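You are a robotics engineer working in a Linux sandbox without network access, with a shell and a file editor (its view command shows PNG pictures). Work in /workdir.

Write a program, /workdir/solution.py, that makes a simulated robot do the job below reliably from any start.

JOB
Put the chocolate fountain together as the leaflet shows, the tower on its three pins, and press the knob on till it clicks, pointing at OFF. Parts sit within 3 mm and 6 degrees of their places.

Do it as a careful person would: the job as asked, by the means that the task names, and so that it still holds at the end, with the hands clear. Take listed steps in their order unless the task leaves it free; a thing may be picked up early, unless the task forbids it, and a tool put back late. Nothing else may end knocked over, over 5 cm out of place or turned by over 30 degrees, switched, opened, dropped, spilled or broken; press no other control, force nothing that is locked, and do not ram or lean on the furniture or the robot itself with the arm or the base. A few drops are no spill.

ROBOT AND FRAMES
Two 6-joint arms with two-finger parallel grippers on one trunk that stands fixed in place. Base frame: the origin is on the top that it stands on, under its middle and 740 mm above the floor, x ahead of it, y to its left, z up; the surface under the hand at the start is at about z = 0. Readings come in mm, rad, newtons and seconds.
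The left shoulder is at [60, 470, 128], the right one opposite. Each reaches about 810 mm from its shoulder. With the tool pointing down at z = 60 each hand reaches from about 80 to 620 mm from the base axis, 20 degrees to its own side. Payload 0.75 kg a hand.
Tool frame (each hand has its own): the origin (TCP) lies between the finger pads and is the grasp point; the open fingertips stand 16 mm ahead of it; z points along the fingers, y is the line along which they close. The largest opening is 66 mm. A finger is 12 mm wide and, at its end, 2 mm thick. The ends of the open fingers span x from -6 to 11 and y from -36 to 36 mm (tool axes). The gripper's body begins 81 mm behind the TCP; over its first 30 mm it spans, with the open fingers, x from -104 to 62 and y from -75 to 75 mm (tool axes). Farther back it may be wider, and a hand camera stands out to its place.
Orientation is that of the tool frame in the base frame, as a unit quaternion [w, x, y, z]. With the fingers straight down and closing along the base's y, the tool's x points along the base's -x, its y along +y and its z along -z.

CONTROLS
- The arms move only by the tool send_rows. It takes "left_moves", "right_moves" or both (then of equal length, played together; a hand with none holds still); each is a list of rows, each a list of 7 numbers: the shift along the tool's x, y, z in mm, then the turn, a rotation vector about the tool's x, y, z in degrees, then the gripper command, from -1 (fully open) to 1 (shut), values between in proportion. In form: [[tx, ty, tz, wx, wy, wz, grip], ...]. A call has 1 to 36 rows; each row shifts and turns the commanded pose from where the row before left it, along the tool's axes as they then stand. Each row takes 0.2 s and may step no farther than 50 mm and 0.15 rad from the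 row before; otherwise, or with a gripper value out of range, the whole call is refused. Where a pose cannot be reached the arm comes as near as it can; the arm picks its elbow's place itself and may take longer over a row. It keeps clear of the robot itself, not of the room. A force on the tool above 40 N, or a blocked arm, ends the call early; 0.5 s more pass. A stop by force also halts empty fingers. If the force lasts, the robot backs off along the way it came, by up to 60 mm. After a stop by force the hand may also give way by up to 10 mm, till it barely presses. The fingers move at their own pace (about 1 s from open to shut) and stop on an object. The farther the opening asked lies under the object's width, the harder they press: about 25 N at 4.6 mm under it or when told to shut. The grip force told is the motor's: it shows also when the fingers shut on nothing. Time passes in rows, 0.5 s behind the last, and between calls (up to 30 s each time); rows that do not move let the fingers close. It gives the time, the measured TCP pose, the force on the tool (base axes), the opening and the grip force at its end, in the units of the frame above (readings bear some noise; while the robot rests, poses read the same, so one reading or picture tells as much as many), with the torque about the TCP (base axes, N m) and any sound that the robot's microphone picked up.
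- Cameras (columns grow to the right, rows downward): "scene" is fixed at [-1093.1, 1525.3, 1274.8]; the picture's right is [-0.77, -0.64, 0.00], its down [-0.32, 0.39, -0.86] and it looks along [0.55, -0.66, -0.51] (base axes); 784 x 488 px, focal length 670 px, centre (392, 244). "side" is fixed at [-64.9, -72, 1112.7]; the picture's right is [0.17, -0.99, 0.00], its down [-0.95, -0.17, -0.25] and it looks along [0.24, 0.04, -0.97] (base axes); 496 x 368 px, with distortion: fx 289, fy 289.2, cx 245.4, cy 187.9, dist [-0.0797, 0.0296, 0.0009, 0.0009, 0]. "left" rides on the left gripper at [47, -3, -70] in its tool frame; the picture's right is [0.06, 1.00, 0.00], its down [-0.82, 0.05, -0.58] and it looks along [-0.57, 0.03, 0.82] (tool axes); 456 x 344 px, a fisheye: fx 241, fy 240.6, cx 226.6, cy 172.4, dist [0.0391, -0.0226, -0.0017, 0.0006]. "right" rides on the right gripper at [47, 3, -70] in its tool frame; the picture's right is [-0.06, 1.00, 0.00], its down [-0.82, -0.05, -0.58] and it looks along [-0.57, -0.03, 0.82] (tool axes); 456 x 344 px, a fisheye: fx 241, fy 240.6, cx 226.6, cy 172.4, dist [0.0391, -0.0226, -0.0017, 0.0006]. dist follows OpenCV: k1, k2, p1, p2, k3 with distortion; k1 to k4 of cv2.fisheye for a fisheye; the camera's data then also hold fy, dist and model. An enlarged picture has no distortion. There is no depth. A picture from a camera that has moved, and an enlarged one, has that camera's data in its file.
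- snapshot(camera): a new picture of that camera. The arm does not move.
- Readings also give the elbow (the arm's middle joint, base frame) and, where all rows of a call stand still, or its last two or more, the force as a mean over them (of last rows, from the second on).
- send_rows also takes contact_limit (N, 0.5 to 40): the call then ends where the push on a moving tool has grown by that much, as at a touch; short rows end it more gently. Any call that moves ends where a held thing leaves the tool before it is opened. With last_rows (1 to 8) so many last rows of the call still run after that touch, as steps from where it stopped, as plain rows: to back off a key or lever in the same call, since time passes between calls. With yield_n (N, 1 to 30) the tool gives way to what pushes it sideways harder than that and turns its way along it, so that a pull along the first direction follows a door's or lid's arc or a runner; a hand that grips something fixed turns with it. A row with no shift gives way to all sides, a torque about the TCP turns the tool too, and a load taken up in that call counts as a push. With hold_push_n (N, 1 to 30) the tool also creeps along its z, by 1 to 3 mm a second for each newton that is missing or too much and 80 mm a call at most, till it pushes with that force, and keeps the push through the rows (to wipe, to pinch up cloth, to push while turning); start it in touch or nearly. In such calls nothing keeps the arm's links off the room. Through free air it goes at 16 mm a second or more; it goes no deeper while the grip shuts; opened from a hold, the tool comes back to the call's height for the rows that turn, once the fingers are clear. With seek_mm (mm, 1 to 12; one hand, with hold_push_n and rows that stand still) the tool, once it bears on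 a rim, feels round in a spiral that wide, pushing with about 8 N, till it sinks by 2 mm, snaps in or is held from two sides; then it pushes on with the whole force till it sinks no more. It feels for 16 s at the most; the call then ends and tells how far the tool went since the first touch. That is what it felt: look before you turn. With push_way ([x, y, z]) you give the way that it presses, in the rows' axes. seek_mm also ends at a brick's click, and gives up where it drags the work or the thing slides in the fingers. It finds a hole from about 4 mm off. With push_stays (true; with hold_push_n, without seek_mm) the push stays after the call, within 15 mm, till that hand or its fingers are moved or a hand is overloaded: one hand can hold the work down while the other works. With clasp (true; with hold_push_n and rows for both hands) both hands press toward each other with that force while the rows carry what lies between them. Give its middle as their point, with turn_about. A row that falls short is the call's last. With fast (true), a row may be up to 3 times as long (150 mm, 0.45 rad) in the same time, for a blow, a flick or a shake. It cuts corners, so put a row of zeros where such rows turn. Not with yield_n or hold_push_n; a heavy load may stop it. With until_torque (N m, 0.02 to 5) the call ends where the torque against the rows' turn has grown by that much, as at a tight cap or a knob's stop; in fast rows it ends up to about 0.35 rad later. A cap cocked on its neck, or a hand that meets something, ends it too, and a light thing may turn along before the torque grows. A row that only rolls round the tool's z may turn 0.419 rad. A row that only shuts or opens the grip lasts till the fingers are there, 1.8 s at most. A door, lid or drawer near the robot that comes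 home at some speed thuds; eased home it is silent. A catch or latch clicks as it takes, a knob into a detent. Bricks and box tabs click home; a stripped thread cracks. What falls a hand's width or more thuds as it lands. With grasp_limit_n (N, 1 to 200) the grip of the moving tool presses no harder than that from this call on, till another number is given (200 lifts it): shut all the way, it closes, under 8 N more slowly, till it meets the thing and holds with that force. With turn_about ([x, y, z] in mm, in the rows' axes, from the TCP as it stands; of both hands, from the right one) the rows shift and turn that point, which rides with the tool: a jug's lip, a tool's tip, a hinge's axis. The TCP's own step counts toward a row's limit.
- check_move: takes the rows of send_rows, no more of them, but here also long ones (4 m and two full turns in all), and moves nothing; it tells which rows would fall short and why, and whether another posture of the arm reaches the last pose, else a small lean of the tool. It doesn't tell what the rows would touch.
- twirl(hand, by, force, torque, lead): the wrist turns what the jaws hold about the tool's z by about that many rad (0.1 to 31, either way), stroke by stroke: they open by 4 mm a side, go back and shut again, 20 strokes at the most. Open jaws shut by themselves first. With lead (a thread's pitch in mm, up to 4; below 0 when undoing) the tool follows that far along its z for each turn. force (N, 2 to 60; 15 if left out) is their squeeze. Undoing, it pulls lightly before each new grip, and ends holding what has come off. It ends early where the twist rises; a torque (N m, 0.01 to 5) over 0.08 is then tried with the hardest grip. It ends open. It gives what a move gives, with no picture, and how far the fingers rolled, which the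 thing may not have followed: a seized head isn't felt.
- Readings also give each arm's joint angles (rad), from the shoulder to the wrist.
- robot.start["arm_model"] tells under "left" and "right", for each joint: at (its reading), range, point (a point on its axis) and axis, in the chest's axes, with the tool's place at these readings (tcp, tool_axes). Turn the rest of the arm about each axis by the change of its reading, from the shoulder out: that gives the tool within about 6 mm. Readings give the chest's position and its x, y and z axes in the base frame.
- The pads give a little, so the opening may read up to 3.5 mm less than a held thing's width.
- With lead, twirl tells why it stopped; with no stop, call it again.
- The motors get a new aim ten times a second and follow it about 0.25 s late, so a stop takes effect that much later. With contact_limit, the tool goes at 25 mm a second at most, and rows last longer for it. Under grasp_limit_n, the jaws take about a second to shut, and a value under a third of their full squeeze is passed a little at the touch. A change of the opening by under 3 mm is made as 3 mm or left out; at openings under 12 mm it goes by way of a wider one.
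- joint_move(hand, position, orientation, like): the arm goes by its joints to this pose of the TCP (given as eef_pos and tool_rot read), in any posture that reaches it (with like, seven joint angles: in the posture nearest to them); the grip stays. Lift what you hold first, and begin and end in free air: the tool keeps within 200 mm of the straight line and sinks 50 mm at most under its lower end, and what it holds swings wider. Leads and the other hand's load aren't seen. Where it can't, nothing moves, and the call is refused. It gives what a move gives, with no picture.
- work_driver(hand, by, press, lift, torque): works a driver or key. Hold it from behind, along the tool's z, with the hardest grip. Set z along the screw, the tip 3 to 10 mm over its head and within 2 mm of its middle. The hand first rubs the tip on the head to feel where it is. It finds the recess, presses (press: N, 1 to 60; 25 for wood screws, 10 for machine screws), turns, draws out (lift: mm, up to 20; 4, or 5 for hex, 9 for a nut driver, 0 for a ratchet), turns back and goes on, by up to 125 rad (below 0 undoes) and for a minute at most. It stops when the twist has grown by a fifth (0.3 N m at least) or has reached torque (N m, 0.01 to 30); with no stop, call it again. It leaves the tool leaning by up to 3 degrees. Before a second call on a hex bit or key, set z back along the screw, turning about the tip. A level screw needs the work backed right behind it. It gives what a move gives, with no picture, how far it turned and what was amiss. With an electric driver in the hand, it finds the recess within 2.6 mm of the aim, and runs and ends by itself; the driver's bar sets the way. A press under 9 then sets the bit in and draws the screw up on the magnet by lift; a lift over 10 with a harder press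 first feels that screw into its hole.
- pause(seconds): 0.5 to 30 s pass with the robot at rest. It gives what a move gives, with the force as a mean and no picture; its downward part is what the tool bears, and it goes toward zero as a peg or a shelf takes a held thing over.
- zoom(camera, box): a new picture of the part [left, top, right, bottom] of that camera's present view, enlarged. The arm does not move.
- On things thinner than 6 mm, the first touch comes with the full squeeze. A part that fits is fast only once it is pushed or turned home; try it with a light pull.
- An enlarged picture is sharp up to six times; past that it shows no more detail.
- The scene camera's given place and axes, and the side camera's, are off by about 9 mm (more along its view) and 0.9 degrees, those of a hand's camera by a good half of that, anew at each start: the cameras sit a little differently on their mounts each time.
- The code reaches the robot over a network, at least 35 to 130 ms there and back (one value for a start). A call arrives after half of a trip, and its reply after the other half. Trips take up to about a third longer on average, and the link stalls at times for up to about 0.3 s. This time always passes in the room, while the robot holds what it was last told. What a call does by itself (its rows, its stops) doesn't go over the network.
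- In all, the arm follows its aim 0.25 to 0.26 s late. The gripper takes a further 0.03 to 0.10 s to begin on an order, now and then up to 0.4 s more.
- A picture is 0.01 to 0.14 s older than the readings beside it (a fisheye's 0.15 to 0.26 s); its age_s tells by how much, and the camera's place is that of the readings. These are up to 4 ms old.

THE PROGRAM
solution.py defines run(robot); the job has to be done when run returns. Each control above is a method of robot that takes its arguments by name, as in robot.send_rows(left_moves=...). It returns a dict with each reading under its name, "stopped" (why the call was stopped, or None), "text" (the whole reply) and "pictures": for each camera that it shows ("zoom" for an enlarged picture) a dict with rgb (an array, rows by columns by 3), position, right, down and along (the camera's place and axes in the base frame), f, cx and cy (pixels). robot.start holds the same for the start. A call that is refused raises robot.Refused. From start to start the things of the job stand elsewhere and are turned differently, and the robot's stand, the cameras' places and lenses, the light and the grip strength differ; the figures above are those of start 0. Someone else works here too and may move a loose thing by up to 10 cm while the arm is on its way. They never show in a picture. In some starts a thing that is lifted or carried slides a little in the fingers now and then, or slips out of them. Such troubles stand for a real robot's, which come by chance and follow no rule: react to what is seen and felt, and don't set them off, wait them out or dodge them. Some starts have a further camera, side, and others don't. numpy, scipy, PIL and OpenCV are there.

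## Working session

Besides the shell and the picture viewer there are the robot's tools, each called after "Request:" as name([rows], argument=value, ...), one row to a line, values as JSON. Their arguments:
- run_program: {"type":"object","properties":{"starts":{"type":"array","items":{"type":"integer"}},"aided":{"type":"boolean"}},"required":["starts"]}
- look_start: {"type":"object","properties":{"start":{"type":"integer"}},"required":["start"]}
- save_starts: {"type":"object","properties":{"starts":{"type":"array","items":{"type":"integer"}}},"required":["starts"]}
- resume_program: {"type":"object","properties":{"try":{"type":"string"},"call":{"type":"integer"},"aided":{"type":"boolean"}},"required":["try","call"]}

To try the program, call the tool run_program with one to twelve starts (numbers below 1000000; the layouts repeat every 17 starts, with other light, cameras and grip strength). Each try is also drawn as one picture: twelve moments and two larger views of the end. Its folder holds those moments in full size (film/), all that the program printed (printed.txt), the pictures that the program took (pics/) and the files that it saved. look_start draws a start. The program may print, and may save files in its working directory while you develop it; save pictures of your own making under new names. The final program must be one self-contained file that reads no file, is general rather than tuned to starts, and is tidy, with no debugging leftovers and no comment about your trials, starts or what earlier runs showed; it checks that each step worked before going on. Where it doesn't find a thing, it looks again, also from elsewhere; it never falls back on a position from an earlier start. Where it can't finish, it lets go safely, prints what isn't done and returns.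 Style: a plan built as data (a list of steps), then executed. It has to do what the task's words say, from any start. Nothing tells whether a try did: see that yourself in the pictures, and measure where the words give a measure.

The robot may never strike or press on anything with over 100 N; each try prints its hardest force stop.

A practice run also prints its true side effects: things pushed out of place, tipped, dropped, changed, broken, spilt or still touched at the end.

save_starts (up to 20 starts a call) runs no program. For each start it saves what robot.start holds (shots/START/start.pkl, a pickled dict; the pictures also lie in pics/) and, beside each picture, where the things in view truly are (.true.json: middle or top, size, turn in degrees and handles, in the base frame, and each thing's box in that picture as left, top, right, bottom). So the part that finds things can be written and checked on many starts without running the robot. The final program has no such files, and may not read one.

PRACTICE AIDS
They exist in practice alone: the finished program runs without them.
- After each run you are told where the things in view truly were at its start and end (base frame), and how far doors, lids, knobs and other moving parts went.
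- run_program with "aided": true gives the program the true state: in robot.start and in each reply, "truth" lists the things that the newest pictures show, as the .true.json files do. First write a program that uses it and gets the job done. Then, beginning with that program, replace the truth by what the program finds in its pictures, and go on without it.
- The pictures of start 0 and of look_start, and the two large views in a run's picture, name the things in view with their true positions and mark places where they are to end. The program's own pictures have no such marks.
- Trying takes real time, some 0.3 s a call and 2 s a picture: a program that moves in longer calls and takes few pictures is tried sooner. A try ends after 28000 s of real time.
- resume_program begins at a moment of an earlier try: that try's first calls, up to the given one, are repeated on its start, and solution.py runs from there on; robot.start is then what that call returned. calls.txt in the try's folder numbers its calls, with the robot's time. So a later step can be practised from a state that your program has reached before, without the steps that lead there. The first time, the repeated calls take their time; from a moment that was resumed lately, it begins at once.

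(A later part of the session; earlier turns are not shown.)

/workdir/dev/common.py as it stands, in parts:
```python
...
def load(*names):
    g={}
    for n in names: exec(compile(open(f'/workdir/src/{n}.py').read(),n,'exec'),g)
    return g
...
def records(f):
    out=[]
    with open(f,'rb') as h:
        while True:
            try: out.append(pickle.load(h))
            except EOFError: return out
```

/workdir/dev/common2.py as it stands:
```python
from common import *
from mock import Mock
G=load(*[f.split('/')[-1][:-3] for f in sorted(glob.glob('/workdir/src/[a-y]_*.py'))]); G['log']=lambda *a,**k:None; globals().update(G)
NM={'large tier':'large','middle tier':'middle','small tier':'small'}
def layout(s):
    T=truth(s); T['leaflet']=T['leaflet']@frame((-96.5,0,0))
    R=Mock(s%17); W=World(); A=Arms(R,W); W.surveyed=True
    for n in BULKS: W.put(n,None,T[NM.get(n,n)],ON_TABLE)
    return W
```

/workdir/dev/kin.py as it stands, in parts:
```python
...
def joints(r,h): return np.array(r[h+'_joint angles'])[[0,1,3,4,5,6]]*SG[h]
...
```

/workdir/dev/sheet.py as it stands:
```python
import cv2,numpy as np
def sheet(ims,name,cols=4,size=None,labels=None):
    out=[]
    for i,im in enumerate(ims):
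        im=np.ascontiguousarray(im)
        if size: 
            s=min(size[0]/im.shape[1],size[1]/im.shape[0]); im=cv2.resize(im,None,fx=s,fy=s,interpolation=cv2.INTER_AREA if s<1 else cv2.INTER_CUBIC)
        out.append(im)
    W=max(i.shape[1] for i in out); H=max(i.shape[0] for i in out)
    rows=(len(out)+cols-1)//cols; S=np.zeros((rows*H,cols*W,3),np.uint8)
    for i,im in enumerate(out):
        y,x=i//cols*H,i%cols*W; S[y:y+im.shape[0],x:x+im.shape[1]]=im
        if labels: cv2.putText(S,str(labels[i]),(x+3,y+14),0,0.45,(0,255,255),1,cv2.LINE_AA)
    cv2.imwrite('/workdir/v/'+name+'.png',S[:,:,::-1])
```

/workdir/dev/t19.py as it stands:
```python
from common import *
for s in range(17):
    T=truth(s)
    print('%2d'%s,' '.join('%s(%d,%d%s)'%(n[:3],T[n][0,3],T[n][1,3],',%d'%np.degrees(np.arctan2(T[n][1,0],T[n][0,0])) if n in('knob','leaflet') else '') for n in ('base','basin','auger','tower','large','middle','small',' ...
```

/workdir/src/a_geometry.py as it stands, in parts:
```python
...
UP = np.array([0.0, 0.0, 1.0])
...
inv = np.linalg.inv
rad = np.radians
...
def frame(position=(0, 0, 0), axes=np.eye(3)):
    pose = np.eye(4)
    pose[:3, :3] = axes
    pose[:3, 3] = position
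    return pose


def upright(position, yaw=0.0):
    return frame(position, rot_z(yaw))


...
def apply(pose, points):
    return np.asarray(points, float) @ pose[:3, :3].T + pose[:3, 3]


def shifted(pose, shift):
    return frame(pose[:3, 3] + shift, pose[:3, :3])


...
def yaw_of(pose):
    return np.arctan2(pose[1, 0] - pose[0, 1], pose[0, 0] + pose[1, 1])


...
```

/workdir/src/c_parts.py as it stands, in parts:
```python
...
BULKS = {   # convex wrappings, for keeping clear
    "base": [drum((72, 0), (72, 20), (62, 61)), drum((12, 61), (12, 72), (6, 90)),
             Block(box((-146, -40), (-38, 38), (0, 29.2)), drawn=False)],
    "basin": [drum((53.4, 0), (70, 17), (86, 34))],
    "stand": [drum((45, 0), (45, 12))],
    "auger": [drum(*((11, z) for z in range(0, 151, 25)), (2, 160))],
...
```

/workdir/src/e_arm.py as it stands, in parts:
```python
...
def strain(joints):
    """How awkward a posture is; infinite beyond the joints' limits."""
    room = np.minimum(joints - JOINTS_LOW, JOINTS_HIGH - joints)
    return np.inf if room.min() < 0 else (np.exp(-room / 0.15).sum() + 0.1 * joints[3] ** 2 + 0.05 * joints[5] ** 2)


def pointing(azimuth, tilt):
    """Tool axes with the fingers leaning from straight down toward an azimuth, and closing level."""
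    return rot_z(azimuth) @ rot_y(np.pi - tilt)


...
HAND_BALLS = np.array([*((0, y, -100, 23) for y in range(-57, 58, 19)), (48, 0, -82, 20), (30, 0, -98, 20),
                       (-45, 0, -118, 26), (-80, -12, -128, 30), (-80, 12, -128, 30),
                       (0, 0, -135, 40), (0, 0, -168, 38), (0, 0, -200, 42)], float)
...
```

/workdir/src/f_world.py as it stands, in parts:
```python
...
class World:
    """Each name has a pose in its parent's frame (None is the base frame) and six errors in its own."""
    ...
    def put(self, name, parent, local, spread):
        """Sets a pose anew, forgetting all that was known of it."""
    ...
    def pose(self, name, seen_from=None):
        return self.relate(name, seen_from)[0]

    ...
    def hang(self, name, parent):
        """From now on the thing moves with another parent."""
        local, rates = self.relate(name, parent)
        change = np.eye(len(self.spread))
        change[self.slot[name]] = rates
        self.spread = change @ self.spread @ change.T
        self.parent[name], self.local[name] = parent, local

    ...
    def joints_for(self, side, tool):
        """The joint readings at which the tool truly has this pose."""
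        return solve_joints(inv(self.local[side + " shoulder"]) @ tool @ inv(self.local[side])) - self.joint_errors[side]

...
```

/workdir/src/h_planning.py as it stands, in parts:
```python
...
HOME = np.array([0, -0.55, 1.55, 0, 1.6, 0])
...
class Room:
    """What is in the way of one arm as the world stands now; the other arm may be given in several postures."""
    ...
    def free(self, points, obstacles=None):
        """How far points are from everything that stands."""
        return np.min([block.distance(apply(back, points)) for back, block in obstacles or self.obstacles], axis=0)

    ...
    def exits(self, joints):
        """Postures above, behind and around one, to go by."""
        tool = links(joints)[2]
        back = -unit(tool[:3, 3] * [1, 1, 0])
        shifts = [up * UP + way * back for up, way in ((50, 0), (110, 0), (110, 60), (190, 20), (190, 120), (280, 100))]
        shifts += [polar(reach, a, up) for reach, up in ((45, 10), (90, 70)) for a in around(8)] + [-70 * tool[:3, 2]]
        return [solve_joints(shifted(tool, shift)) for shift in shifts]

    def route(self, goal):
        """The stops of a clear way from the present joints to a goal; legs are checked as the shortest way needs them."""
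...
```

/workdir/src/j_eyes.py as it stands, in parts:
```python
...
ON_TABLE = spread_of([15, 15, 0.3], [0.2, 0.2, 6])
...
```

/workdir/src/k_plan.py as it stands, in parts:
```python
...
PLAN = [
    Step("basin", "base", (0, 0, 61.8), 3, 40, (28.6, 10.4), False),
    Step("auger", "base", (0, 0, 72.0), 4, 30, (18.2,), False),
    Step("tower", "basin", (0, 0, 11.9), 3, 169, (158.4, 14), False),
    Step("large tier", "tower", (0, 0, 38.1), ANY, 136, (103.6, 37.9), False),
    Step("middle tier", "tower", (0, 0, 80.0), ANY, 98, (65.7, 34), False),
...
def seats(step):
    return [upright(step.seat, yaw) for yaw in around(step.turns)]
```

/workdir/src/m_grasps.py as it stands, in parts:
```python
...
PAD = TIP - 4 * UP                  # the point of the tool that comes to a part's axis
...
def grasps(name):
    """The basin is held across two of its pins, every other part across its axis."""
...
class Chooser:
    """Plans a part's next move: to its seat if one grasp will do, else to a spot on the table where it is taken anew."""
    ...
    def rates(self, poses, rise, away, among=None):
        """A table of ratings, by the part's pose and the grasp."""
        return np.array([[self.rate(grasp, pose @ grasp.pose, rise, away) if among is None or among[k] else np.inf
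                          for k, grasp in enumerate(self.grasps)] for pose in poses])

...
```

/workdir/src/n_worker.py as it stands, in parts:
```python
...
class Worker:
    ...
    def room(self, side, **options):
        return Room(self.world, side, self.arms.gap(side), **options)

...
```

```bash
cd /workdir/dev; python t19.py; cat common.py | head -60; cat mock.py | head -40; cat > t20.py <<'E'
from common2 import *
import pickle
st=pickle.load(open('/workdir/runs/024_start205/state7.pkl','rb'))
W=World.__new__(World); W.__dict__.update(st['world'])
for n in BULKS: print(n,W.parent[n],W.pose(n)[:3,3].round(1),round(np.degrees(yaw_of(W.pose(n)))))
step=PLAN[-1]
W.put('knob',None,upright((470,475,0),0),ON_TABLE)
W.joints['right']=HOME.copy()
C=Chooser(W,step,None)
goal=W.pose('base')@seats(step)[0]
r=C.rates([goal],step.height,behind)[0]
for k in np.argsort(r)[:12]:
    g=C.grasps[k]; t=goal@g.pose
    if r[k]<np.inf:
        j=W.joints_for(g.side,shifted(t,22*UP))
        R=Room(W,g.side,27.6,without=['knob'])
        print(g.side,r[k].round(2),t[:3,2].round(2),t[:3,0].round(2),j.round(2),R.room([j]), [ (round(strain(e),1), R.room([e])[0].round(0)) for e in R.exits(j)])
E
python t20.py
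```

```text
 0 bas(360,100) bas(373,396) aug(445,225) tow(553,165) lar(159,-112) mid(405,-104) sma(326,-229) cro(73,-240) kno(188,212,-63) lea(606,-175,4)
 1 bas(310,150) bas(305,447) aug(395,275) tow(531,248) lar(174,-37) mid(327,-35) sma(96,-179) cro(381,-180) kno(66,162,63) lea(558,-95,-2)
 2 bas(410,150) bas(280,441) aug(553,274) tow(459,413) lar(313,-31) mid(569,140) sma(460,-11) cro(452,-204) kno(186,228,-1) lea(658,-216,4)
 3 bas(260,100) bas(191,312) aug(356,250) tow(448,374) lar(144,-57) mid(289,-104) sma(-6,-144) cro(116,-331) kno(47,212,140) lea(514,-267,3)
 4 bas(410,150) bas(282,432) aug(577,204) tow(674,424) lar(305,-65) mid(456,-13) sma(343,-207) cro(492,-183) kno(579,322,-93) lea(662,-108,3)
 5 bas(410,150) bas(263,433) aug(520,287) tow(485,465) lar(291,-9) mid(437,-29) sma(250,-164) cro(417,-172) kno(193,195,25) lea(655,-208,-7)
 6 bas(410,150) bas(287,464) aug(557,157) tow(606,478) lar(362,-16) mid(499,-98) sma(229,-178) cro(401,-239) kno(196,254,37) lea(669,-150,0)
 7 bas(410,150) bas(259,402) aug(557,247) tow(539,370) lar(237,-37) mid(440,-71) sma(336,-231) cro(447,-257) kno(161,219,93) lea(636,-62,-1)
 8 bas(360,0) bas(297,272) aug(454,179) tow(584,180) lar(246,-159) mid(395,-212) sma(136,-335) cro(451,-333) kno(108,145,-6) lea(622,-271,-4)
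 9 bas(410,150) bas(277,436) aug(479,297) tow(617,357) lar(160,-4) mid(459,-1) sma(321,-219) cro(494,-153) kno(176,237,-169) lea(673,-138,-3)
10 bas(310,150) bas(253,362) aug(427,292) tow(426,461) lar(173,-22) mid(478,127) sma(152,-226) cro(286,-219) kno(124,320,159) lea(572,-200,3)
11 bas(410,150) bas(353,436) aug(575,174) tow(531,444) lar(298,-44) mid(440,-4) sma(267,-209) cro(472,-125) kno(213,264,-46) lea(632,-205,3)
12 bas(410,150) bas(342,450) aug(579,237) tow(612,362) lar(239,-43) mid(434,-86) sma(229,-203) cro(346,-213) kno(174,216,26) lea(651,-145,1)
13 bas(410,150) bas(322,412) aug(503,306) tow(508,455) lar(183,-22) mid(571,171) sma(304,-206) cro(449,-160) kno(251,256,69) lea(645,-181,11)
14 bas(410,150) bas(361,516) aug(547,203) tow(379,312) lar(130,76) mid(470,-84) sma(191,-173) cro(474,-211) kno(231,180,-89) lea(665,-156,-1)
15 bas(410,150) bas(305,457) aug(550,201) tow(604,335) lar(360,-8) mid(210,-14) sma(345,-183) cro(133,-137) kno(488,-12,-125) lea(682,-178,0)
16 bas(410,150) bas(321,444) aug(506,282) tow(657,294) lar(286,-42) mid(468,-10) sma(276,-209) cro(431,-144) kno(117,192,-42) lea(664,-132,5)
import sys,glob,pickle,json,time
sys.path.insert(0,'/workdir/dev')
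from sheet import sheet
def load(*names):
    g={}
    for n in names: exec(compile(open(f'/workdir/src/{n}.py').read(),n,'exec'),g)
    return g
import numpy as np
np.set_printoptions(precision=2,suppress=True,linewidth=200)
def data(n): return pickle.load(open(glob.glob(f'/workdir/runs/{n:03d}_*/data.pkl')[0],'rb'))
import cv2
def draw(G,pic,items,scale=1,others=()):
    im=cv2.resize(pic.rgb,None,fx=scale,fy=scale,interpolation=cv2.INTER_CUBIC)
    cols=[(0,255,0),(0,255,255),(255,0,255),(255,255,0),(60,120,255)]
    for k,(shape,pose) in enumerate(items):
        o=G['Outline'](pic,shape,pose,[x for j,x in enumerate(items) if j!=k]+list(others),6/scale)
        for u,v in (o.pixels(pose)+0.5)*scale-0.5: cv2.circle(im,(int(round(u*8)),int(round(v*8))),5,cols[k%5],-1,cv2.LINE_AA,3)
    return im
def campose(p):
    R=np.array([p['right'],p['down'],p['along']]).T; u,_,v=np.linalg.svd(R); T=np.eye(4); T[:3,:3]=u@v; T[:3,3]=p['position']; return T
NAMES={'fountain basin':'basin','fountain auger':'auger','fountain tower':'tower','large fountain tier':'large','middle fountain tier':'middle','small fountain tier':'small','fountain crown':'crown','fountain knob':'knob','fountain base':'base','auger stand':'stand','leaflet':'leaflet'}
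def truth(s):
    T={}
    for f in glob.glob(f'/workdir/shots/{s%17}/pics/*.true.json'):
        for t in json.load(open(f))['things']:
            n=NAMES[t['name']]; a=np.radians(t['yaw']+90); P=np.eye(4); P[:2,:2]=[[np.cos(a),-np.sin(a)],[np.sin(a),np.cos(a)]]
            P[:3,3]=[t['centre'][0]+(37 if n=='base' else 0),t['centre'][1],t['foot_top_z'][0]]; T[n]=P
    return T
def loadpic(f):
    d=json.load(open(f.replace('.png','.json'))); d['rgb']=cv2.imread(f)[:,:,::-1]; return d
def records(f):
    out=[]
    with open(f,'rb') as h:
        while True:
            try: out.append(pickle.load(h))
            except EOFError: return out
"""kinematic stand-in for the robot, no pictures"""
from common import *
import kin
from scipy.spatial.transform import Rotation as Rot
class Refused(Exception): pass
class Mock:
    Refused=Refused
    def __init__(s,start):
        s.start=pickle.load(open(f'/workdir/shots/{start}/start.pkl','rb')); s.T={h:kin.pose(s.start,h) for h in kin.SH}; s.rows=0
    def reply(s):
        r=dict(s.start)
        for h,T in s.T.items():
            x,y,z,w=Rot.from_matrix(T[:3,:3]).as_quat(); r[h+'_eef_pos']=T[:3,3].tolist(); r[h+'_tool_rot']=[w,x,y,z]
        r['stopped']=None; return r
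    def send_rows(s,left_moves=(),right_moves=(),**k):
        for h,rows in (('left',left_moves),('right',right_moves)):
            for r in rows:
                assert np.linalg.norm(r[:3])<=50 and np.linalg.norm(np.radians(r[3:6]))<=0.15
                s.T[h]=s.T[h]@kin.frame(r[:3],kin.rot(np.radians(r[3:6]))); s.rows+=1
        return s.reply()
    def joint_move(s,**k): return s.reply()
    def snapshot(s,camera): return s.reply()
base None [305.3 150.8   0.1] 0
basin base [305.5 150.9  61.9] -1
stand None [391.9 288.9   0. ] 0
auger base [305.4 151.2  72. ] -1
tower basin [304.9 151.   73.6] 119
large tier tower [304.9 151.1 111.4] 20
middle tier tower [304.9 151.  153.5] -51
small tier tower [304.3 151.7 191.5] -90
crown tower [304.5 151.5 227.4] -11
knob None [ 60.2 164.4   0. ] 0
leaflet None [458. -92.   0.] -3
left 2.8 [ 0.17 -0.03 -0.98] [ 0.97 -0.17  0.18] [-1.27  0.02  2.08  0.15  0.94  1.98] [16.17] [(np.float64(1.0), np.float64(21.0)), (np.float64(1.0), np.float64(39.0)), (np.float64(1.1), np.float64(70.0)), (np.float64(1.0), np.float64(83.0)), (np.float64(1.3), np.float64(84.0)), (np.float64(1.4), np.float64(159.0)), (np.float64(0.6), np.float64(-15.0)), (np.float64(0.6), np.float64(-2.0)), (np.float64(0.8), np.float64(24.0)), (inf, np.float64(40.0)), (inf, np.float64(40.0)), (inf, np.float64(40.0)), (np.float64(1.2), np.float64(17.0)), (np.float64(0.7), np.float64(-6.0)), (np.float64(0.4), np.float64(-29.0)), (np.float64(0.4), np.float64(11.0)), (np.float64(0.6), np.float64(53.0)), (inf, np.float64(83.0)), (inf, np.float64(60.0)), (inf, np.float64(31.0)), (inf, np.float64(41.0)), (np.float64(0.6), np.float64(5.0)), (np.float64(1.1), np.float64(37.0))]
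left 2.84 [ 0.17  0.03 -0.98] [0.97 0.17 0.18] [-1.28  0.06  2.03  0.16  1.02  1.62] [16.] [(np.float64(1.0), np.float64(21.0)), (np.float64(1.0), np.float64(40.0)), (np.float64(1.1), np.float64(74.0)), (np.float64(1.0), np.float64(78.0)), (inf, np.float64(71.0)), (inf, np.float64(156.0)), (np.float64(0.5), np.float64(-15.0)), (np.float64(0.5), np.float64(-6.0)), (np.float64(0.8), np.float64(16.0)), (inf, np.float64(40.0)), (inf, np.float64(40.0)), (inf, np.float64(29.0)), (inf, np.float64(24.0)), (np.float64(0.7), np.float64(-2.0)), (np.float64(0.4), np.float64(-29.0)), (np.float64(0.3), np.float64(4.0)), (np.float64(0.6), np.float64(50.0)), (inf, np.float64(77.0)), (inf, np.float64(52.0)), (inf, np.float64(-4.0)), (inf, np.float64(27.0)), (np.float64(0.6), np.float64(12.0)), (np.float64(1.1), np.float64(36.0))]
left 2.93 [ 0.18  0.   -0.98] [ 0.98 -0.    0.18] [-1.28  0.04  2.06  0.16  0.98  1.8 ] [16.06] [(np.float64(1.0), np.float64(23.0)), (np.float64(1.0), np.float64(39.0)), (np.float64(1.1), np.float64(72.0)), (np.float64(1.0), np.float64(80.0)), (inf, np.float64(78.0)), (np.float64(1.4), np.float64(157.0)), (np.float64(0.6), np.float64(-15.0)), (np.float64(0.6), np.float64(-5.0)), (np.float64(0.8), np.float64(20.0)), (inf, np.float64(40.0)), (inf, np.float64(40.0)), (inf, np.float64(40.0)), (inf, np.float64(20.0)), (np.float64(0.7), np.float64(-5.0)), (np.float64(0.4), np.float64(-29.0)), (np.float64(0.4), np.float64(6.0)), (np.float64(0.6), np.float64(51.0)), (inf, np.float64(73.0)), (inf, np.float64(61.0)), (inf, np.float64(12.0)), (inf, np.float64(31.0)), (np.float64(0.6), np.float64(8.0)), (np.float64(1.1), np.float64(39.0))]
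left 3.02 [ 0.17  0.06 -0.98] [0.93 0.33 0.18] [-1.28  0.08  2.    0.16  1.05  1.45] [12.07] [(np.float64(0.9), np.float64(18.0)), (np.float64(1.0), np.float64(41.0)), (np.float64(1.0), np.float64(75.0)), (np.float64(1.0), np.float64(76.0)), (inf, np.float64(65.0)), (inf, np.float64(146.0)), (np.float64(0.5), np.float64(-14.0)), (np.float64(0.5), np.float64(-6.0)), (np.float64(0.8), np.float64(12.0)), (inf, np.float64(40.0)), (inf, np.float64(38.0)), (inf, np.float64(19.0)), (inf, np.float64(27.0)), (np.float64(0.7), np.float64(-0.0)), (np.float64(0.3), np.float64(-28.0)), (np.float64(0.3), np.float64(2.0)), (np.float64(0.6), np.float64(49.0)), (inf, np.float64(78.0)), (inf, np.float64(36.0)), (inf, np.float64(-15.0)), (inf, np.float64(26.0)), (np.float64(0.6), np.float64(15.0)), (np.float64(1.1), np.float64(35.0))]
left 3.02 [ 0.16 -0.06 -0.98] [ 0.92 -0.34  0.17] [-1.26  0.    2.11  0.13  0.91  2.17] [12.21] [(np.float64(1.0), np.float64(18.0)), (np.float64(1.0), np.float64(41.0)), (np.float64(1.0), np.float64(70.0)), (np.float64(1.0), np.float64(80.0)), (np.float64(1.2), np.float64(89.0)), (np.float64(1.3), np.float64(161.0)), (np.float64(0.6), np.float64(-14.0)), (np.float64(0.6), np.float64(-1.0)), (np.float64(0.8), np.float64(27.0)), (inf, np.float64(40.0)), (inf, np.float64(40.0)), (inf, np.float64(40.0)), (np.float64(1.2), np.float64(13.0)), (np.float64(0.8), np.float64(-6.0)), (np.float64(0.5), np.float64(-28.0)), (np.float64(0.5), np.float64(14.0)), (np.float64(0.7), np.float64(55.0)), (inf, np.float64(54.0)), (inf, np.float64(61.0)), (inf, np.float64(35.0)), (inf, np.float64(49.0)), (np.float64(0.6), np.float64(4.0)), (np.float64(1.1), np.float64(34.0))]
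left 4.44 [ 0.08 -0.03 -1.  ] [ 0.93 -0.34  0.09] [-1.21  0.03  2.06  0.04  0.97  2.27] [9.7] [(np.float64(0.8), np.float64(18.0)), (np.float64(0.8), np.float64(33.0)), (np.float64(0.8), np.float64(61.0)), (np.float64(0.8), np.float64(80.0)), (np.float64(0.9), np.float64(78.0)), (np.float64(1.1), np.float64(161.0)), (np.float64(0.6), np.float64(-19.0)), (np.float64(0.6), np.float64(-10.0)), (np.float64(0.7), np.float64(20.0)), (np.float64(1.1), np.float64(40.0)), (inf, np.float64(40.0)), (inf, np.float64(36.0)), (np.float64(1.0), np.float64(11.0)), (np.float64(0.7), np.float64(-6.0)), (np.float64(0.5), np.float64(-30.0)), (np.float64(0.5), np.float64(10.0)), (np.float64(0.6), np.float64(51.0)), (inf, np.float64(81.0)), (inf, np.float64(64.0)), (inf, np.float64(42.0)), (np.float64(1.1), np.float64(49.0)), (np.float64(0.6), np.float64(-6.0)), (np.float64(0.8), np.float64(35.0))]
left 4.49 [ 0.08  0.03 -1.  ] [0.94 0.34 0.09] [-1.23  0.08  2.    0.06  1.05  1.55] [9.31] [(np.float64(0.7), np.float64(18.0)), (np.float64(0.7), np.float64(33.0)), (np.float64(0.7), np.float64(72.0)), (np.float64(0.8), np.float64(75.0)), (np.float64(0.8), np.float64(65.0)), (np.float64(1.1), np.float64(154.0)), (np.float64(0.4), np.float64(-19.0)), (np.float64(0.4), np.float64(-6.0)), (np.float64(0.6), np.float64(10.0)), (np.float64(1.0), np.float64(35.0)), (inf, np.float64(40.0)), (inf, np.float64(29.0)), (np.float64(0.9), np.float64(20.0)), (np.float64(0.6), np.float64(-9.0)), (np.float64(0.3), np.float64(-29.0)), (np.float64(0.3), np.float64(-7.0)), (np.float64(0.4), np.float64(49.0)), (inf, np.float64(71.0)), (inf, np.float64(44.0)), (inf, np.float64(-5.0)), (np.float64(1.0), np.float64(39.0)), (np.float64(0.5), np.float64(12.0)), (np.float64(0.7), np.float64(35.0))]
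```

```bash
cd /workdir/dev; cat > t20.py <<'E'
from common2 import *
import pickle
st=pickle.load(open('/workdir/runs/024_start205/state7.pkl','rb'))
W=World.__new__(World); W.__dict__.update(st['world'])
M=[m for m in records('/workdir/runs/024_start205/moves.pkl') if 355<m['n']<366]
for m in M: print(m['n'],m['side'],m['read'],m['held'])
step=PLAN[-1]
W.joints['right']=HOME.copy()
W.joints['left']=M[-1]['read']
t=W.pose('left'); print(t)
goal=W.pose('base')@seats(step)[0]
W.put('knob',None,upright(apply(t,PAD)-11.5*UP,0),ON_TABLE)
for yaw in np.arange(0,360,10):
    W.put('knob',None,upright(apply(t,PAD)-11.5*UP,rad(yaw)),ON_TABLE); W.hang('knob','left')
    j=W.joints_for('left',shifted(goal,22*UP)@inv(W.local['knob']))
    if strain(j)<np.inf:
        R=Room(W,'left',27.6)
        try: r=R.route(j)
        except Trouble as e: r=e
        print(yaw,j,R.room([j]),R.room([W.joints['left']]),r)
E
python t20.py
```

```text
356 left [-0.02  0.48  1.61  0.04  1.21  0.29] []
357 left [-0.01  0.47  1.62  0.04  1.21  0.29] []
358 left [-0.02  0.48  1.62  0.04  1.21  0.28] []
361 left [-0.02  0.41  1.57  0.03  1.32  0.29] ['knob']
364 left [-0.02  0.4   1.53  0.03  1.38  0.29] ['knob']
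[[ -0.94   0.29  -0.18 475.09]
 [  0.28   0.96   0.08 471.29]
 [  0.19   0.02  -0.98  80.24]
 [  0.     0.     0.     1.  ]]
0 [-1.08  0.19  1.87 -0.17  1.23 -0.69] [-28.06] [43.99] no clear way for the left arm
10 [-1.09  0.2   1.85 -0.14  1.25 -0.55] [-23.48] [43.99] [[-0.66 -0.13  1.44 -0.21  1.31 -0.58]
 [-1.05 -0.09  1.52 -0.36  1.   -0.05]
 [-1.09  0.2   1.85 -0.14  1.25 -0.55]]
20 [-1.11  0.21  1.83 -0.11  1.26 -0.41] [-5.76] [43.99] [[-0.46 -0.17  1.33 -0.76  1.48 -0.15]
 [-1.11  0.04  1.41 -0.11  1.86 -0.47]
 [-1.22  0.24  1.75 -0.13  1.31 -0.51]
 [-1.11  0.21  1.83 -0.11  1.26 -0.41]]
30 [-1.13  0.22  1.82 -0.08  1.28 -0.26] [-6.53] [43.99] [[-1.11 -0.29  1.76 -0.08  1.84 -0.29]
 [-1.24  0.15  1.88 -0.1   1.28 -0.37]
 [-1.13  0.22  1.82 -0.08  1.28 -0.26]]
40 [-1.15  0.22  1.82 -0.05  1.28 -0.12] [-10.86] [43.99] [[-1.14 -0.29  1.75 -0.05  1.85 -0.14]
 [-1.15  0.22  1.82 -0.05  1.28 -0.12]]
50 [-1.17  0.22  1.82 -0.02  1.28  0.02] [-10.83] [43.99] [[-1.17 -0.29  1.76 -0.02  1.85  0.02]
 [-1.17  0.22  1.82 -0.02  1.28  0.02]]
60 [-1.19  0.21  1.83  0.01  1.27  0.17] [-8.66] [43.99] [[-1.2  -0.29  1.76  0.01  1.84  0.17]
 [-1.19  0.21  1.83  0.01  1.27  0.17]]
70 [-1.21  0.21  1.84  0.04  1.26  0.31] [-2.75] [43.99] [[-1.22 -0.3   1.77  0.04  1.83  0.32]
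 [-1.27  0.07  1.98  0.03  1.25  0.26]
 [-1.21  0.21  1.84  0.04  1.26  0.31]]
80 [-1.23  0.19  1.85  0.07  1.24  0.45] [-1.5] [43.99] [[-0.73 -0.13  1.44 -0.1   1.31 -0.07]
 [-1.12 -0.09  1.52 -0.26  1.    0.45]
 [-1.23  0.19  1.85  0.07  1.24  0.45]]
90 [-1.25  0.18  1.87  0.09  1.22  0.6 ] [-0.75] [43.99] [[-0.73 -0.14  1.45 -0.09  1.29 -0.  ]
 [-1.13 -0.1   1.53 -0.24  0.98  0.52]
 [-1.25  0.18  1.87  0.09  1.22  0.6 ]]
100 [-1.26  0.16  1.9   0.12  1.19  0.75] [0.67] [43.99] [[-1.29 -0.34  1.81  0.11  1.79  0.78]
 [-1.26  0.16  1.9   0.12  1.19  0.75]]
110 [-1.28  0.14  1.92  0.14  1.16  0.9 ] [2.62] [43.99] [[-1.3  -0.22  1.39  0.14  2.06  0.99]
 [-1.28  0.14  1.92  0.14  1.16  0.9 ]]
120 [-1.28  0.12  1.95  0.16  1.12  1.05] [5.05] [43.99] [[-0.55 -0.22  1.39 -0.62  1.4   0.58]
 [-1.3  -0.19  1.93  0.14  1.45  1.09]
 [-1.28  0.12  1.95  0.16  1.12  1.05]]
130 [-1.29  0.1   1.98  0.17  1.08  1.21] [7.84] [43.99] [[-0.55 -0.23  1.4  -0.62  1.38  0.66]
 [-1.31 -0.21  1.95  0.15  1.42  1.25]
 [-1.29  0.1   1.98  0.17  1.08  1.21]]
140 [-1.29  0.08  2.01  0.18  1.04  1.37] [11.05] [43.99] no clear way for the left arm
150 [-1.29  0.05  2.04  0.18  1.    1.54] [15.72] [43.99] no clear way for the left arm
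160 [-1.29  0.03  2.07  0.18  0.96  1.72] [17.69] [43.99] no clear way for the left arm
170 [-1.28  0.01  2.1   0.16  0.92  1.91] [17.56] [43.99] [[-0.8  -0.54  2.34 -0.05  1.25  1.02]
 [-1.23 -0.14  2.23  0.16  0.93  1.96]
 [-1.28  0.01  2.1   0.16  0.92  1.91]]
180 [-1.26 -0.01  2.13  0.14  0.88  2.1 ] [13.97] [43.99] [[-0.79 -0.55  2.35 -0.06  1.23  1.12]
 [-1.21 -0.16  2.26  0.13  0.89  2.16]
 [-1.26 -0.01  2.13  0.14  0.88  2.1 ]]
190 [-1.24 -0.03  2.15  0.11  0.85  2.31] [9.71] [43.99] [[-0.82 -0.32  2.38  0.06  1.14  0.86]
 [-1.19 -0.18  2.27  0.1   0.87  2.38]
 [-1.24 -0.03  2.15  0.11  0.85  2.31]]
200 [-1.22 -0.04  2.16  0.07  0.83  2.53] [6.09] [43.99] [[-1.24 -0.57  1.97  0.06  1.55  2.56]
 [-1.22 -0.04  2.16  0.07  0.83  2.53]]
210 [-1.2  -0.05  2.17  0.02  0.81  2.76] [4.44] [43.99] [[-0.79 -0.34  2.4   0.01  1.12  1.08]
 [-1.26 -0.19  2.29  0.04  0.84  2.68]
 [-1.2  -0.05  2.17  0.02  0.81  2.76]]
240 [-1.12 -0.05  2.17 -0.13  0.81 -2.82] [-1.18] [43.99] [[-0.09  0.29  1.66  0.02  1.36  0.22]
 [-1.1  -0.38  2.1  -0.11  1.21 -2.87]
 [-1.12 -0.05  2.17 -0.13  0.81 -2.82]]
250 [-1.09 -0.04  2.16 -0.18  0.84 -2.6 ] [-5.06] [43.99] [[-0.91 -0.39  2.25 -0.18  1.12 -2.46]
 [-1.09 -0.04  2.16 -0.18  0.84 -2.6 ]]
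260 [-1.07 -0.02  2.14 -0.22  0.86 -2.38] [-11.32] [43.99] [[-0.89 -0.37  2.23 -0.21  1.15 -2.25]
 [-1.07 -0.02  2.14 -0.22  0.86 -2.38]]
270 [-1.05 -0.    2.12 -0.24  0.9  -2.18] [-16.01] [43.99] [[-0.87 -0.35  2.21 -0.23  1.18 -2.06]
 [-1.05 -0.    2.12 -0.24  0.9  -2.18]]
280 [-1.04  0.02  2.09 -0.26  0.94 -1.99] [-16.33] [43.99] [[-0.97 -0.51  1.93 -0.22  1.62 -2.08]
 [-1.04  0.02  2.09 -0.26  0.94 -1.99]]
290 [-1.03  0.04  2.07 -0.27  0.98 -1.8 ] [-13.89] [43.99] [[-0.96 -0.48  1.92 -0.23  1.65 -1.9 ]
 [-1.03  0.04  2.07 -0.27  0.98 -1.8 ]]
300 [-1.03  0.06  2.04 -0.27  1.02 -1.63] [-6.85] [43.99] [[-0.71 -0.28  2.33 -0.13  1.22 -1.11]
 [-1.11 -0.31  2.19 -0.24  1.22 -1.77]
 [-1.03  0.06  2.04 -0.27  1.02 -1.63]]
310 [-1.03  0.08  2.01 -0.27  1.06 -1.46] [-20.74] [43.99] [[-0.71 -0.27  2.31 -0.13  1.24 -1.03]
 [-1.03  0.08  2.01 -0.27  1.06 -1.46]]
320 [-1.03  0.11  1.98 -0.26  1.1  -1.3 ] [-23.53] [43.99] no clear way for the left arm
330 [-1.04  0.13  1.94 -0.24  1.14 -1.14] [-41.2] [43.99] [[-0.63 -0.17  1.48 -0.26  1.25 -0.87]
 [-1.04  0.13  1.94 -0.24  1.14 -1.14]]
340 [-1.05  0.15  1.92 -0.22  1.17 -0.99] [-40.39] [43.99] [[-0.76 -0.21  1.96  0.36  0.9   0.1 ]
 [-1.05  0.15  1.92 -0.22  1.17 -0.99]]
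350 [-1.06  0.17  1.89 -0.2   1.2  -0.84] [-44.93] [43.99] [[-0.64 -0.15  1.46 -0.23  1.29 -0.72]
 [-1.06  0.17  1.89 -0.2   1.2  -0.84]]
```

```bash
cd /workdir; ls dev old runs; grep -l check_move dev/* old/* 2>/dev/null; grep -rh "robot's body" runs/*/printed.txt | cut -c1-330 | head -20; python - <<'E'
import pickle
s=pickle.load(open('/workdir/shots/3/start.pkl','rb'))
print(s['arm_model']['left']['range'])
E
```

```text
dev:
__pycache__
armdata.pkl
calib.py
calib2.py
common.py
common2.py
ed.py
f.py
kin.py
l.sh
mock.py
over.py
p1.py
rig.py
run.py
s.sh
sheet.py
t1.py
t10.py
t11.py
t12.py
t13.py
t14.py
t15.py
t16.py
t17.py
t18.py
t19.py
t2.py
t20.py
t21.py
t22.py
t3.py
t4.py
t5.py
t6.py
t7.py
t8.py
t9.py

old:
k_grasps.py
m_plan.py
n_worker0.py

runs:
002_start2
003_start3
004_start2
005_start2
006_start2
007_start19
007_start2
007_start45
008_start2
009_start3
010_start21
010_start8
011_start8
012_start8
013_start102
013_start103
013_start105
013_start106
013_start110
013_start112
013_start116
013_start117
014_start13
015_start13
016_start13
017_start13
018_start13
019_start13
020_start13
021_start13
022_start204
022_start206
022_start212
023_start206
024_start205
024_start208
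024_start209
024_start210
024_start211
024_start213
024_start214
024_start215
left hand out of reach, approached as far as the arm can: row 8 (row 8: the arm would meet the robot's body; short by 10.0 mm and 0.035 rad)
left hand out of reach, approached as far as the arm can: row 1 (row 1: the arm would meet the robot's body; short by 25.0 mm and 0.0 rad)
left 30 0 0 0 16 [160.   0.  30.] the arm would meet the robot's body 11.0
left 30 0 90 0 16 [160.   0.  30.] the arm would meet the robot's body 11.0
left 30 0 -90 0 16 [160.   0.  30.] the arm would meet the robot's body 10.0
left 30 0 0 35 17 [150.   0.  30.] the arm would meet the robot's body 10.0
left 30 35 0 0 15 [139.26  97.51  30.  ] the arm would meet the robot's body 9.0
left 30 35 90 0 15 [139.26  97.51  30.  ] the arm would meet the robot's body 9.0
left 30 35 -90 0 15 [139.26  97.51  30.  ] the arm would meet the robot's body 8.0
left 30 35 0 35 16 [131.06  91.77  30.  ] the arm would meet the robot's body 5.0
left 30 70 0 0 6 [ 88.93 244.32  30.  ] the arm would meet the robot's body 31.0
left 30 70 90 0 6 [ 88.93 244.32  30.  ] the arm would meet the robot's body 31.0
left 30 70 -90 0 6 [ 88.93 244.32  30.  ] the arm would meet the robot's body 30.0
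left 30 70 0 35 8 [ 82.08 225.53  30.  ] the arm would meet the robot's body 3.0
left 30 100 0 0 4 [118.61 206.77 113.55] the arm would meet the robot's body 6.0
left 30 100 90 0 4 [118.61 206.77 113.55] the arm would meet the robot's body 6.0
left 30 100 -90 0 4 [118.61 206.77 113.55] the arm would meet the robot's body 4.0
left 30 100 0 35 4 [177.18 200.45 123.28] the arm would meet the robot's body 47.0
left 130 0 0 0 16 [160.   0. 130.] the arm would meet the robot's body 11.0
left 130 0 90 0 16 [160.   0. 130.] the arm would meet the robot's body 11.0
[[-3.05433, 3.05433], [-1.81514, 1.22173], [0.0, 0.0], [0.03491, 3.10669], [-3.05433, 3.05433], [-1.8326, 2.19911], [-3.05433, 3.05433]]
```

View /workdir/start0/pics/000_scene.png

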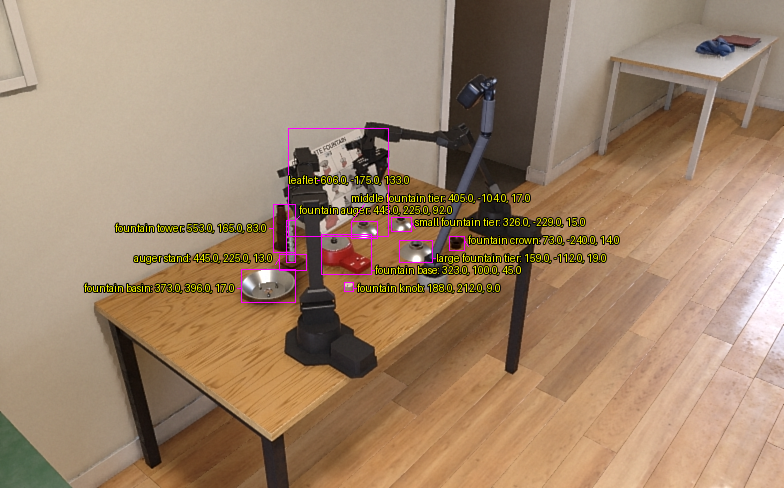

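```bash
cd /workdir; grep -l "robot's body" runs/*/printed.txt; grep -h "robot's body" runs/009*/printed.txt runs/008*/printed.txt | cut -c1-100 | sed -n 20,80p; sed -n 1,40p runs/009_start3/solution.py 2>/dev/null | head -5; ls runs/009_start3; cat dev/t21.py dev/t22.py | head -80
```

```text
runs/008_start2/printed.txt
runs/009_start3/printed.txt
left 130 0 0 35 17 [150.   0. 130.] the arm would meet the robot's body 12.0
left 130 35 0 0 15 [139.26  97.51 130.  ] the arm would meet the robot's body 10.0
left 130 35 90 0 15 [139.26  97.51 130.  ] the arm would meet the robot's body 10.0
left 130 35 -90 0 15 [139.26  97.51 130.  ] the arm would meet the robot's body 11.0
left 130 35 0 35 16 [131.06  91.77 130.  ] the arm would meet the robot's body 6.0
left 130 70 0 0 6 [ 88.93 244.32 130.  ] the arm would meet the robot's body 28.0
left 130 70 90 0 6 [ 88.93 244.32 130.  ] the arm would meet the robot's body 28.0
left 130 70 -90 0 6 [ 88.93 244.32 130.  ] the arm would meet the robot's body 28.0
left 130 70 0 35 8 [ 82.08 225.53 130.  ] the arm would meet the robot's body 10.0
left 130 100 0 0 4 [114.45 225.43 185.7 ] the arm would meet the robot's body 6.0
left 130 100 90 0 4 [114.45 225.43 185.7 ] the arm would meet the robot's body 6.0
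left 130 100 -90 0 4 [114.45 225.43 185.7 ] the arm would meet the robot's body 4.0
left 130 100 0 35 4 [122.94 228.27 184.62] the arm would meet the robot's body 37.0
left 230 0 0 0 16 [160.   0. 230.] the arm would meet the robot's body 12.0
left 230 0 90 0 16 [160.   0. 230.] the arm would meet the robot's body 12.0
left 230 0 -90 0 16 [160.   0. 230.] the arm would meet the robot's body 12.0
left 230 0 0 35 17 [150.   0. 230.] the arm would meet the robot's body 12.0
left 230 35 0 0 15 [139.26  97.51 230.  ] the arm would meet the robot's body 12.0
left 230 35 90 0 15 [139.26  97.51 230.  ] the arm would meet the robot's body 12.0
left 230 35 -90 0 15 [139.26  97.51 230.  ] the arm would meet the robot's body 11.0
left 230 35 0 35 16 [131.06  91.77 230.  ] the arm would meet the robot's body 7.0
left 230 70 0 0 6 [ 88.93 244.32 230.  ] the arm would meet the robot's body 27.0
left 230 70 90 0 6 [ 88.93 244.32 230.  ] the arm would meet the robot's body 27.0
left 230 70 -90 0 6 [ 88.93 244.32 230.  ] the arm would meet the robot's body 26.0
left 230 70 0 35 8 [ 82.08 225.53 230.  ] the arm would meet the robot's body 11.0
left 230 100 0 0 4 [112.36 234.84 253.1 ] the arm would meet the robot's body 7.0
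left 230 100 90 0 4 [112.36 234.84 253.1 ] the arm would meet the robot's body 7.0
left 230 100 -90 0 4 [112.36 234.84 253.1 ] the arm would meet the robot's body 5.0
left 230 100 0 35 4 [114.8  236.93 252.37] the arm would meet the robot's body 35.0
left 330 0 0 35 16 [160.   0. 330.] the arm would meet the robot's body 3.0
left 330 35 0 0 15 [139.26  97.51 330.  ] the arm would meet the robot's body 12.0
left 330 35 90 0 15 [139.26  97.51 330.  ] the arm would meet the robot's body 12.0
left 330 35 -90 0 15 [139.26  97.51 330.  ] the arm would meet the robot's body 12.0
left 330 35 0 35 16 [131.06  91.77 330.  ] the arm would meet the robot's body 8.0
left 330 70 0 0 6 [ 88.93 244.32 330.  ] the arm would meet the robot's body 27.0
left 330 70 90 0 6 [ 88.93 244.32 330.  ] the arm would meet the robot's body 27.0
left 330 70 -90 0 6 [ 88.93 244.32 330.  ] the arm would meet the robot's body 27.0
left 330 70 0 35 8 [ 82.08 225.53 330.  ] the arm would meet the robot's body 13.0
left 330 100 0 0 4 [111.96 236.63 320.01] the arm would meet the robot's body 7.0
left 330 100 90 0 4 [111.96 236.63 320.01] the arm would meet the robot's body 8.0
left 330 100 -90 0 4 [111.96 236.63 320.01] the arm would meet the robot's body 6.0
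left 330 100 0 35 4 [112.46 236.63 317.73] the arm would meet the robot's body 36.0
right 30 0 0 0 16 [160.   0.  30.] the arm would meet the robot's body 12.0
right 30 0 90 0 16 [160.   0.  30.] the arm would meet the robot's body 11.0
right 30 0 -90 0 16 [160.   0.  30.] the arm would meet the robot's body 12.0
right 30 0 0 35 17 [150.   0.  30.] the arm would meet the robot's body 11.0
right 30 35 0 0 15 [139.26 -97.51  30.  ] the arm would meet the robot's body 9.0
right 30 35 90 0 15 [139.26 -97.51  30.  ] the arm would meet the robot's body 9.0
right 30 35 -90 0 15 [139.26 -97.51  30.  ] the arm would meet the robot's body 9.0
right 30 35 0 35 16 [131.06 -91.77  30.  ] the arm would meet the robot's body 5.0
right 30 70 0 0 6 [  88.93 -244.32   30.  ] the arm would meet the robot's body 31.0
right 30 70 90 0 6 [  88.93 -244.32   30.  ] the arm would meet the robot's body 30.0
right 30 70 -90 0 6 [  88.93 -244.32   30.  ] the arm would meet the robot's body 31.0
right 30 70 0 35 8 [  82.08 -225.53   30.  ] the arm would meet the robot's body 4.0
right 30 100 0 0 4 [ 118.61 -206.77  113.55] the arm would meet the robot's body 7.0
right 30 100 90 0 4 [ 118.61 -206.77  113.55] the arm would meet the robot's body 4.0
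right 30 100 -90 0 4 [ 118.61 -206.77  113.55] the arm would meet the robot's body 7.0
right 30 100 0 35 4 [ 177.18 -200.45  123.28] the arm would meet the robot's body 47.0
right 130 0 0 0 16 [160.   0. 130.] the arm would meet the robot's body 12.0
right 130 0 90 0 16 [160.   0. 130.] the arm would meet the robot's body 12.0
right 130 0 -90 0 16 [160.   0. 130.] the arm would meet the robot's body 12.0
import sys; sys.path.insert(0,'/workdir/dev')
from rig import *
import re
def run(robot):
    R=Rig(robot); out=[]
calls.txt
data.pkl
film
film.png
pics
printed.txt
solution.py
from calib2 import *
for n in sys.argv[1:]:
    build,_,fixed=M2[n]; dims=pickle.load(open(f'/tmp/dims_{n}.pkl','rb')); V=views(n,['022'],70)
    if n=='base': fixed='zh2 a2'; dims['zh2']=72
    for k in range(2): calibrate(build,dims,fixed.split(),V,widths=(3,2.2,1.5,1.5,1.1,1.1,1.1),verbose=False)
    print(n,np.mean([Fit(v['pics'],build(dims),v['guess'],v['spread'],v['others'],v['pose']).settle([1.1]).match for v in V]).round(3),{k:round(float(x),2) for k,x in dims.items()})
from calib2 import *
def tier3(d):
    d=D(d); s=[(d.R+(d.rc-d.R)*t, d.zn*z,0) for t,z in ((.1,d.a),(.3,d.b),(.55,d.c),(.8,d.d))]
    return [Turned([(d.R-4,0,-1),(d.R,d.z0,1),*s,(d.rc,d.zn,1),(d.rc,d.H,1),(d.ri,d.H,1),(d.ri,d.zn-2,1)])]
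ims=[]
for n,R,H,rc in (('large tier',62,38,25.5),('middle tier',50,34,22.5),('small tier',39,30,19.5)):
    dims=dict(R=R,H=H,rc=rc,ri=rc-3.72,zn=H-11.5,z0=0.6,a=0.22,b=0.52,c=0.78,d=0.93)
    V=[v for v in views(n,['022'],200) if abs(unit(inv(v['pose'])[:3,3])[2])<0.72]
    for k in range(2): calibrate(tier3,dims,['R','H'],V,widths=(3,2.2,1.5,1.5,1.1,1.1),verbose=False,sig=0.3)
    print(n,len(V),np.mean([Fit(v['pics'],tier3(dims),v['guess'],v['spread'],v['others'],v['pose']).settle([1.1]).match for v in V]).round(3),{k:round(float(x),2) for k,x in dims.items()})
    V.sort(key=lambda v:abs(unit(inv(v['pose'])[:3,3])[2]))
    for v in V[:5:4]: ims.append(draw(G,v['pics'][0],[(tier3(dims),v['pose'])],1,v['others'])[:,:,::-1][:,:,::-1])
sheet(ims,'a',3)
```

```bash
cd /workdir/dev; cat > t23.py <<'E'
from common2 import *
W=layout(3)
for st in PLAN[:-1]: W.put(st.part,None,W.pose(st.onto)@upright(st.seat,0),ON_TABLE)
W.joints['right']=HOME.copy()
goal=W.pose('base')@seats(PLAN[-1])[0]; print(goal[:3,3])
R=Room(W,'left',27.5,without=['knob'])
def clear(tool,gap):
    out=[]
    for B in (finger_balls(gap),HAND_BALLS):
        p=apply(tool,B[:,:3]); out.append((R.free(p)-B[:,3]).min())
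    return out
# denser finger edges
def dense(gap):
    depths=np.arange(15,-77,-3)
    sections=[np.interp(depths,[-76,-45,-26,16],e) for e in ([-28,-28,-15,0.8],[22,30,17,8.8],[5,5,5,0.8],[23,23,19,0.8])]
    return np.array([(x,side*(gap/2+y),z,1.0) for z,x0,x1,y0,y1 in zip(depths,*sections) for x in (x0,(x0+x1)/2,x1) for y in (y0,y1) for side in (-1,1)])
finger_balls=dense
for flip in (0,1):
  for tilt in (20,30,40,45,50,55,60,65):
    row=[]
    for az in range(-60,-92,-2):
        A=pointing(rad(az+180*flip),rad(tilt*(1-2*flip))); tool=frame(goal[:3,3]+11.5*UP-A@PAD,A)
        js=[W.joints_for('left',shifted(tool,h*UP)) for h in (0,11,22)]
        c=np.min([clear(shifted(tool,h*UP),27.5) for h in (0,5,11,16,22)],axis=0)
        tb=(apply(shifted(tool,-30.3*UP),HAND_BALLS[:,:3])[:,2]-HAND_BALLS[:,3]).min()
        if -1.345<js[0][0]<-1.27: row.append(f"az{az} w{js[0][0]:.3f} f{c[0]:.1f} h{c[1]:.0f}")
    print(flip,tilt,'table %.0f'%tb,js[0][1:],' | '.join(row))
E
python t23.py
```

```text
[147.9 100.   30.3]
0 20 table 65 [ 0.06  2.17 -0.17  0.59  0.41] az-76 w-1.339 f-4.3 h5 | az-78 w-1.332 f-4.3 h3 | az-80 w-1.324 f-4.3 h1 | az-82 w-1.317 f-4.3 h-1 | az-84 w-1.309 f-4.3 h-3 | az-86 w-1.302 f-4.3 h-5 | az-88 w-1.294 f-4.3 h-8 | az-90 w-1.287 f-4.3 h-10
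0 30 table 51 [-0.    2.3  -0.45  0.37  0.7 ] az-76 w-1.341 f-3.7 h19 | az-78 w-1.328 f-3.7 h17 | az-80 w-1.316 f-3.7 h14 | az-82 w-1.303 f-3.7 h11 | az-84 w-1.290 f-3.7 h9 | az-86 w-1.278 f-3.7 h6
0 40 table 36 [-0.02  2.43 -1.28  0.24  1.55] az-76 w-1.343 f-1.1 h12 | az-78 w-1.324 f-1.7 h12 | az-80 w-1.306 f-2.2 h12 | az-82 w-1.287 f-2.7 h12
0 45 table 27 [-0.02  2.49 -1.85  0.27  2.13] az-76 w-1.344 f-1.0 h12 | az-78 w-1.322 f-1.7 h9 | az-80 w-1.300 f-2.2 h6 | az-82 w-1.279 f-2.2 h6
0 50 table 19 [-0.    2.54 -2.2   0.38  2.5 ] az-76 w-1.345 f-0.2 h15 | az-78 w-1.320 f-0.3 h12 | az-80 w-1.295 f-1.0 h9
0 55 table 10 [ 0.03  2.59 -2.4   0.51  2.71] az-78 w-1.317 f-0.1 h16 | az-80 w-1.289 f-0.6 h12
0 60 table 1 [ 0.07  2.63 -2.51  0.67  2.85] az-78 w-1.315 f1.6 h19 | az-80 w-1.284 f0.5 h16
0 65 table -8 [ 0.13  2.66 -2.57  0.83  2.94] az-78 w-1.313 f2.6 h22 | az-80 w-1.278 f1.4 h19
1 20 table 84 [ 0.04  2.2  -0.18  0.57 -2.71] az-76 w-1.340 f-3.4 h12 | az-78 w-1.331 f-3.4 h10 | az-80 w-1.322 f-3.4 h7 | az-82 w-1.313 f-3.6 h5 | az-84 w-1.305 f-3.8 h2 | az-86 w-1.296 f-4.1 h-0 | az-88 w-1.287 f-4.3 h-3 | az-90 w-1.279 f-4.5 h-5
1 30 table 60 [-0.01  2.34 -0.49  0.35 -2.4 ] az-76 w-1.341 f-2.5 h18 | az-78 w-1.327 f-2.8 h18 | az-80 w-1.313 f-3.3 h18 | az-82 w-1.299 f-3.8 h15 | az-84 w-1.285 f-3.9 h13 | az-86 w-1.271 f-3.9 h11
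1 40 table 34 [-0.02  2.46 -1.41  0.23 -1.45] az-76 w-1.343 f-1.0 h11 | az-78 w-1.323 f-1.6 h9 | az-80 w-1.303 f-2.3 h6 | az-82 w-1.283 f-2.4 h6
1 45 table 21 [-0.01  2.52 -1.95  0.29 -0.9 ] az-76 w-1.344 f-0.4 h15 | az-78 w-1.321 f-0.4 h12 | az-80 w-1.297 f-0.7 h9 | az-82 w-1.274 f-1.5 h6
1 50 table 7 [ 0.01  2.57 -2.26  0.4  -0.57] az-78 w-1.318 f0.0 h15 | az-80 w-1.292 f-0.9 h12
1 55 table -8 [ 0.05  2.61 -2.43  0.55 -0.38] az-78 w-1.316 f1.8 h19 | az-80 w-1.286 f0.5 h16
1 60 table -22 [ 0.1   2.65 -2.53  0.71 -0.26] az-78 w-1.314 f3.1 h22 | az-80 w-1.281 f2.2 h19
1 65 table -36 [ 0.17  2.68 -2.59  0.88 -0.17] az-78 w-1.312 f4.9 h25 | az-80 w-1.276 f3.4 h22
```

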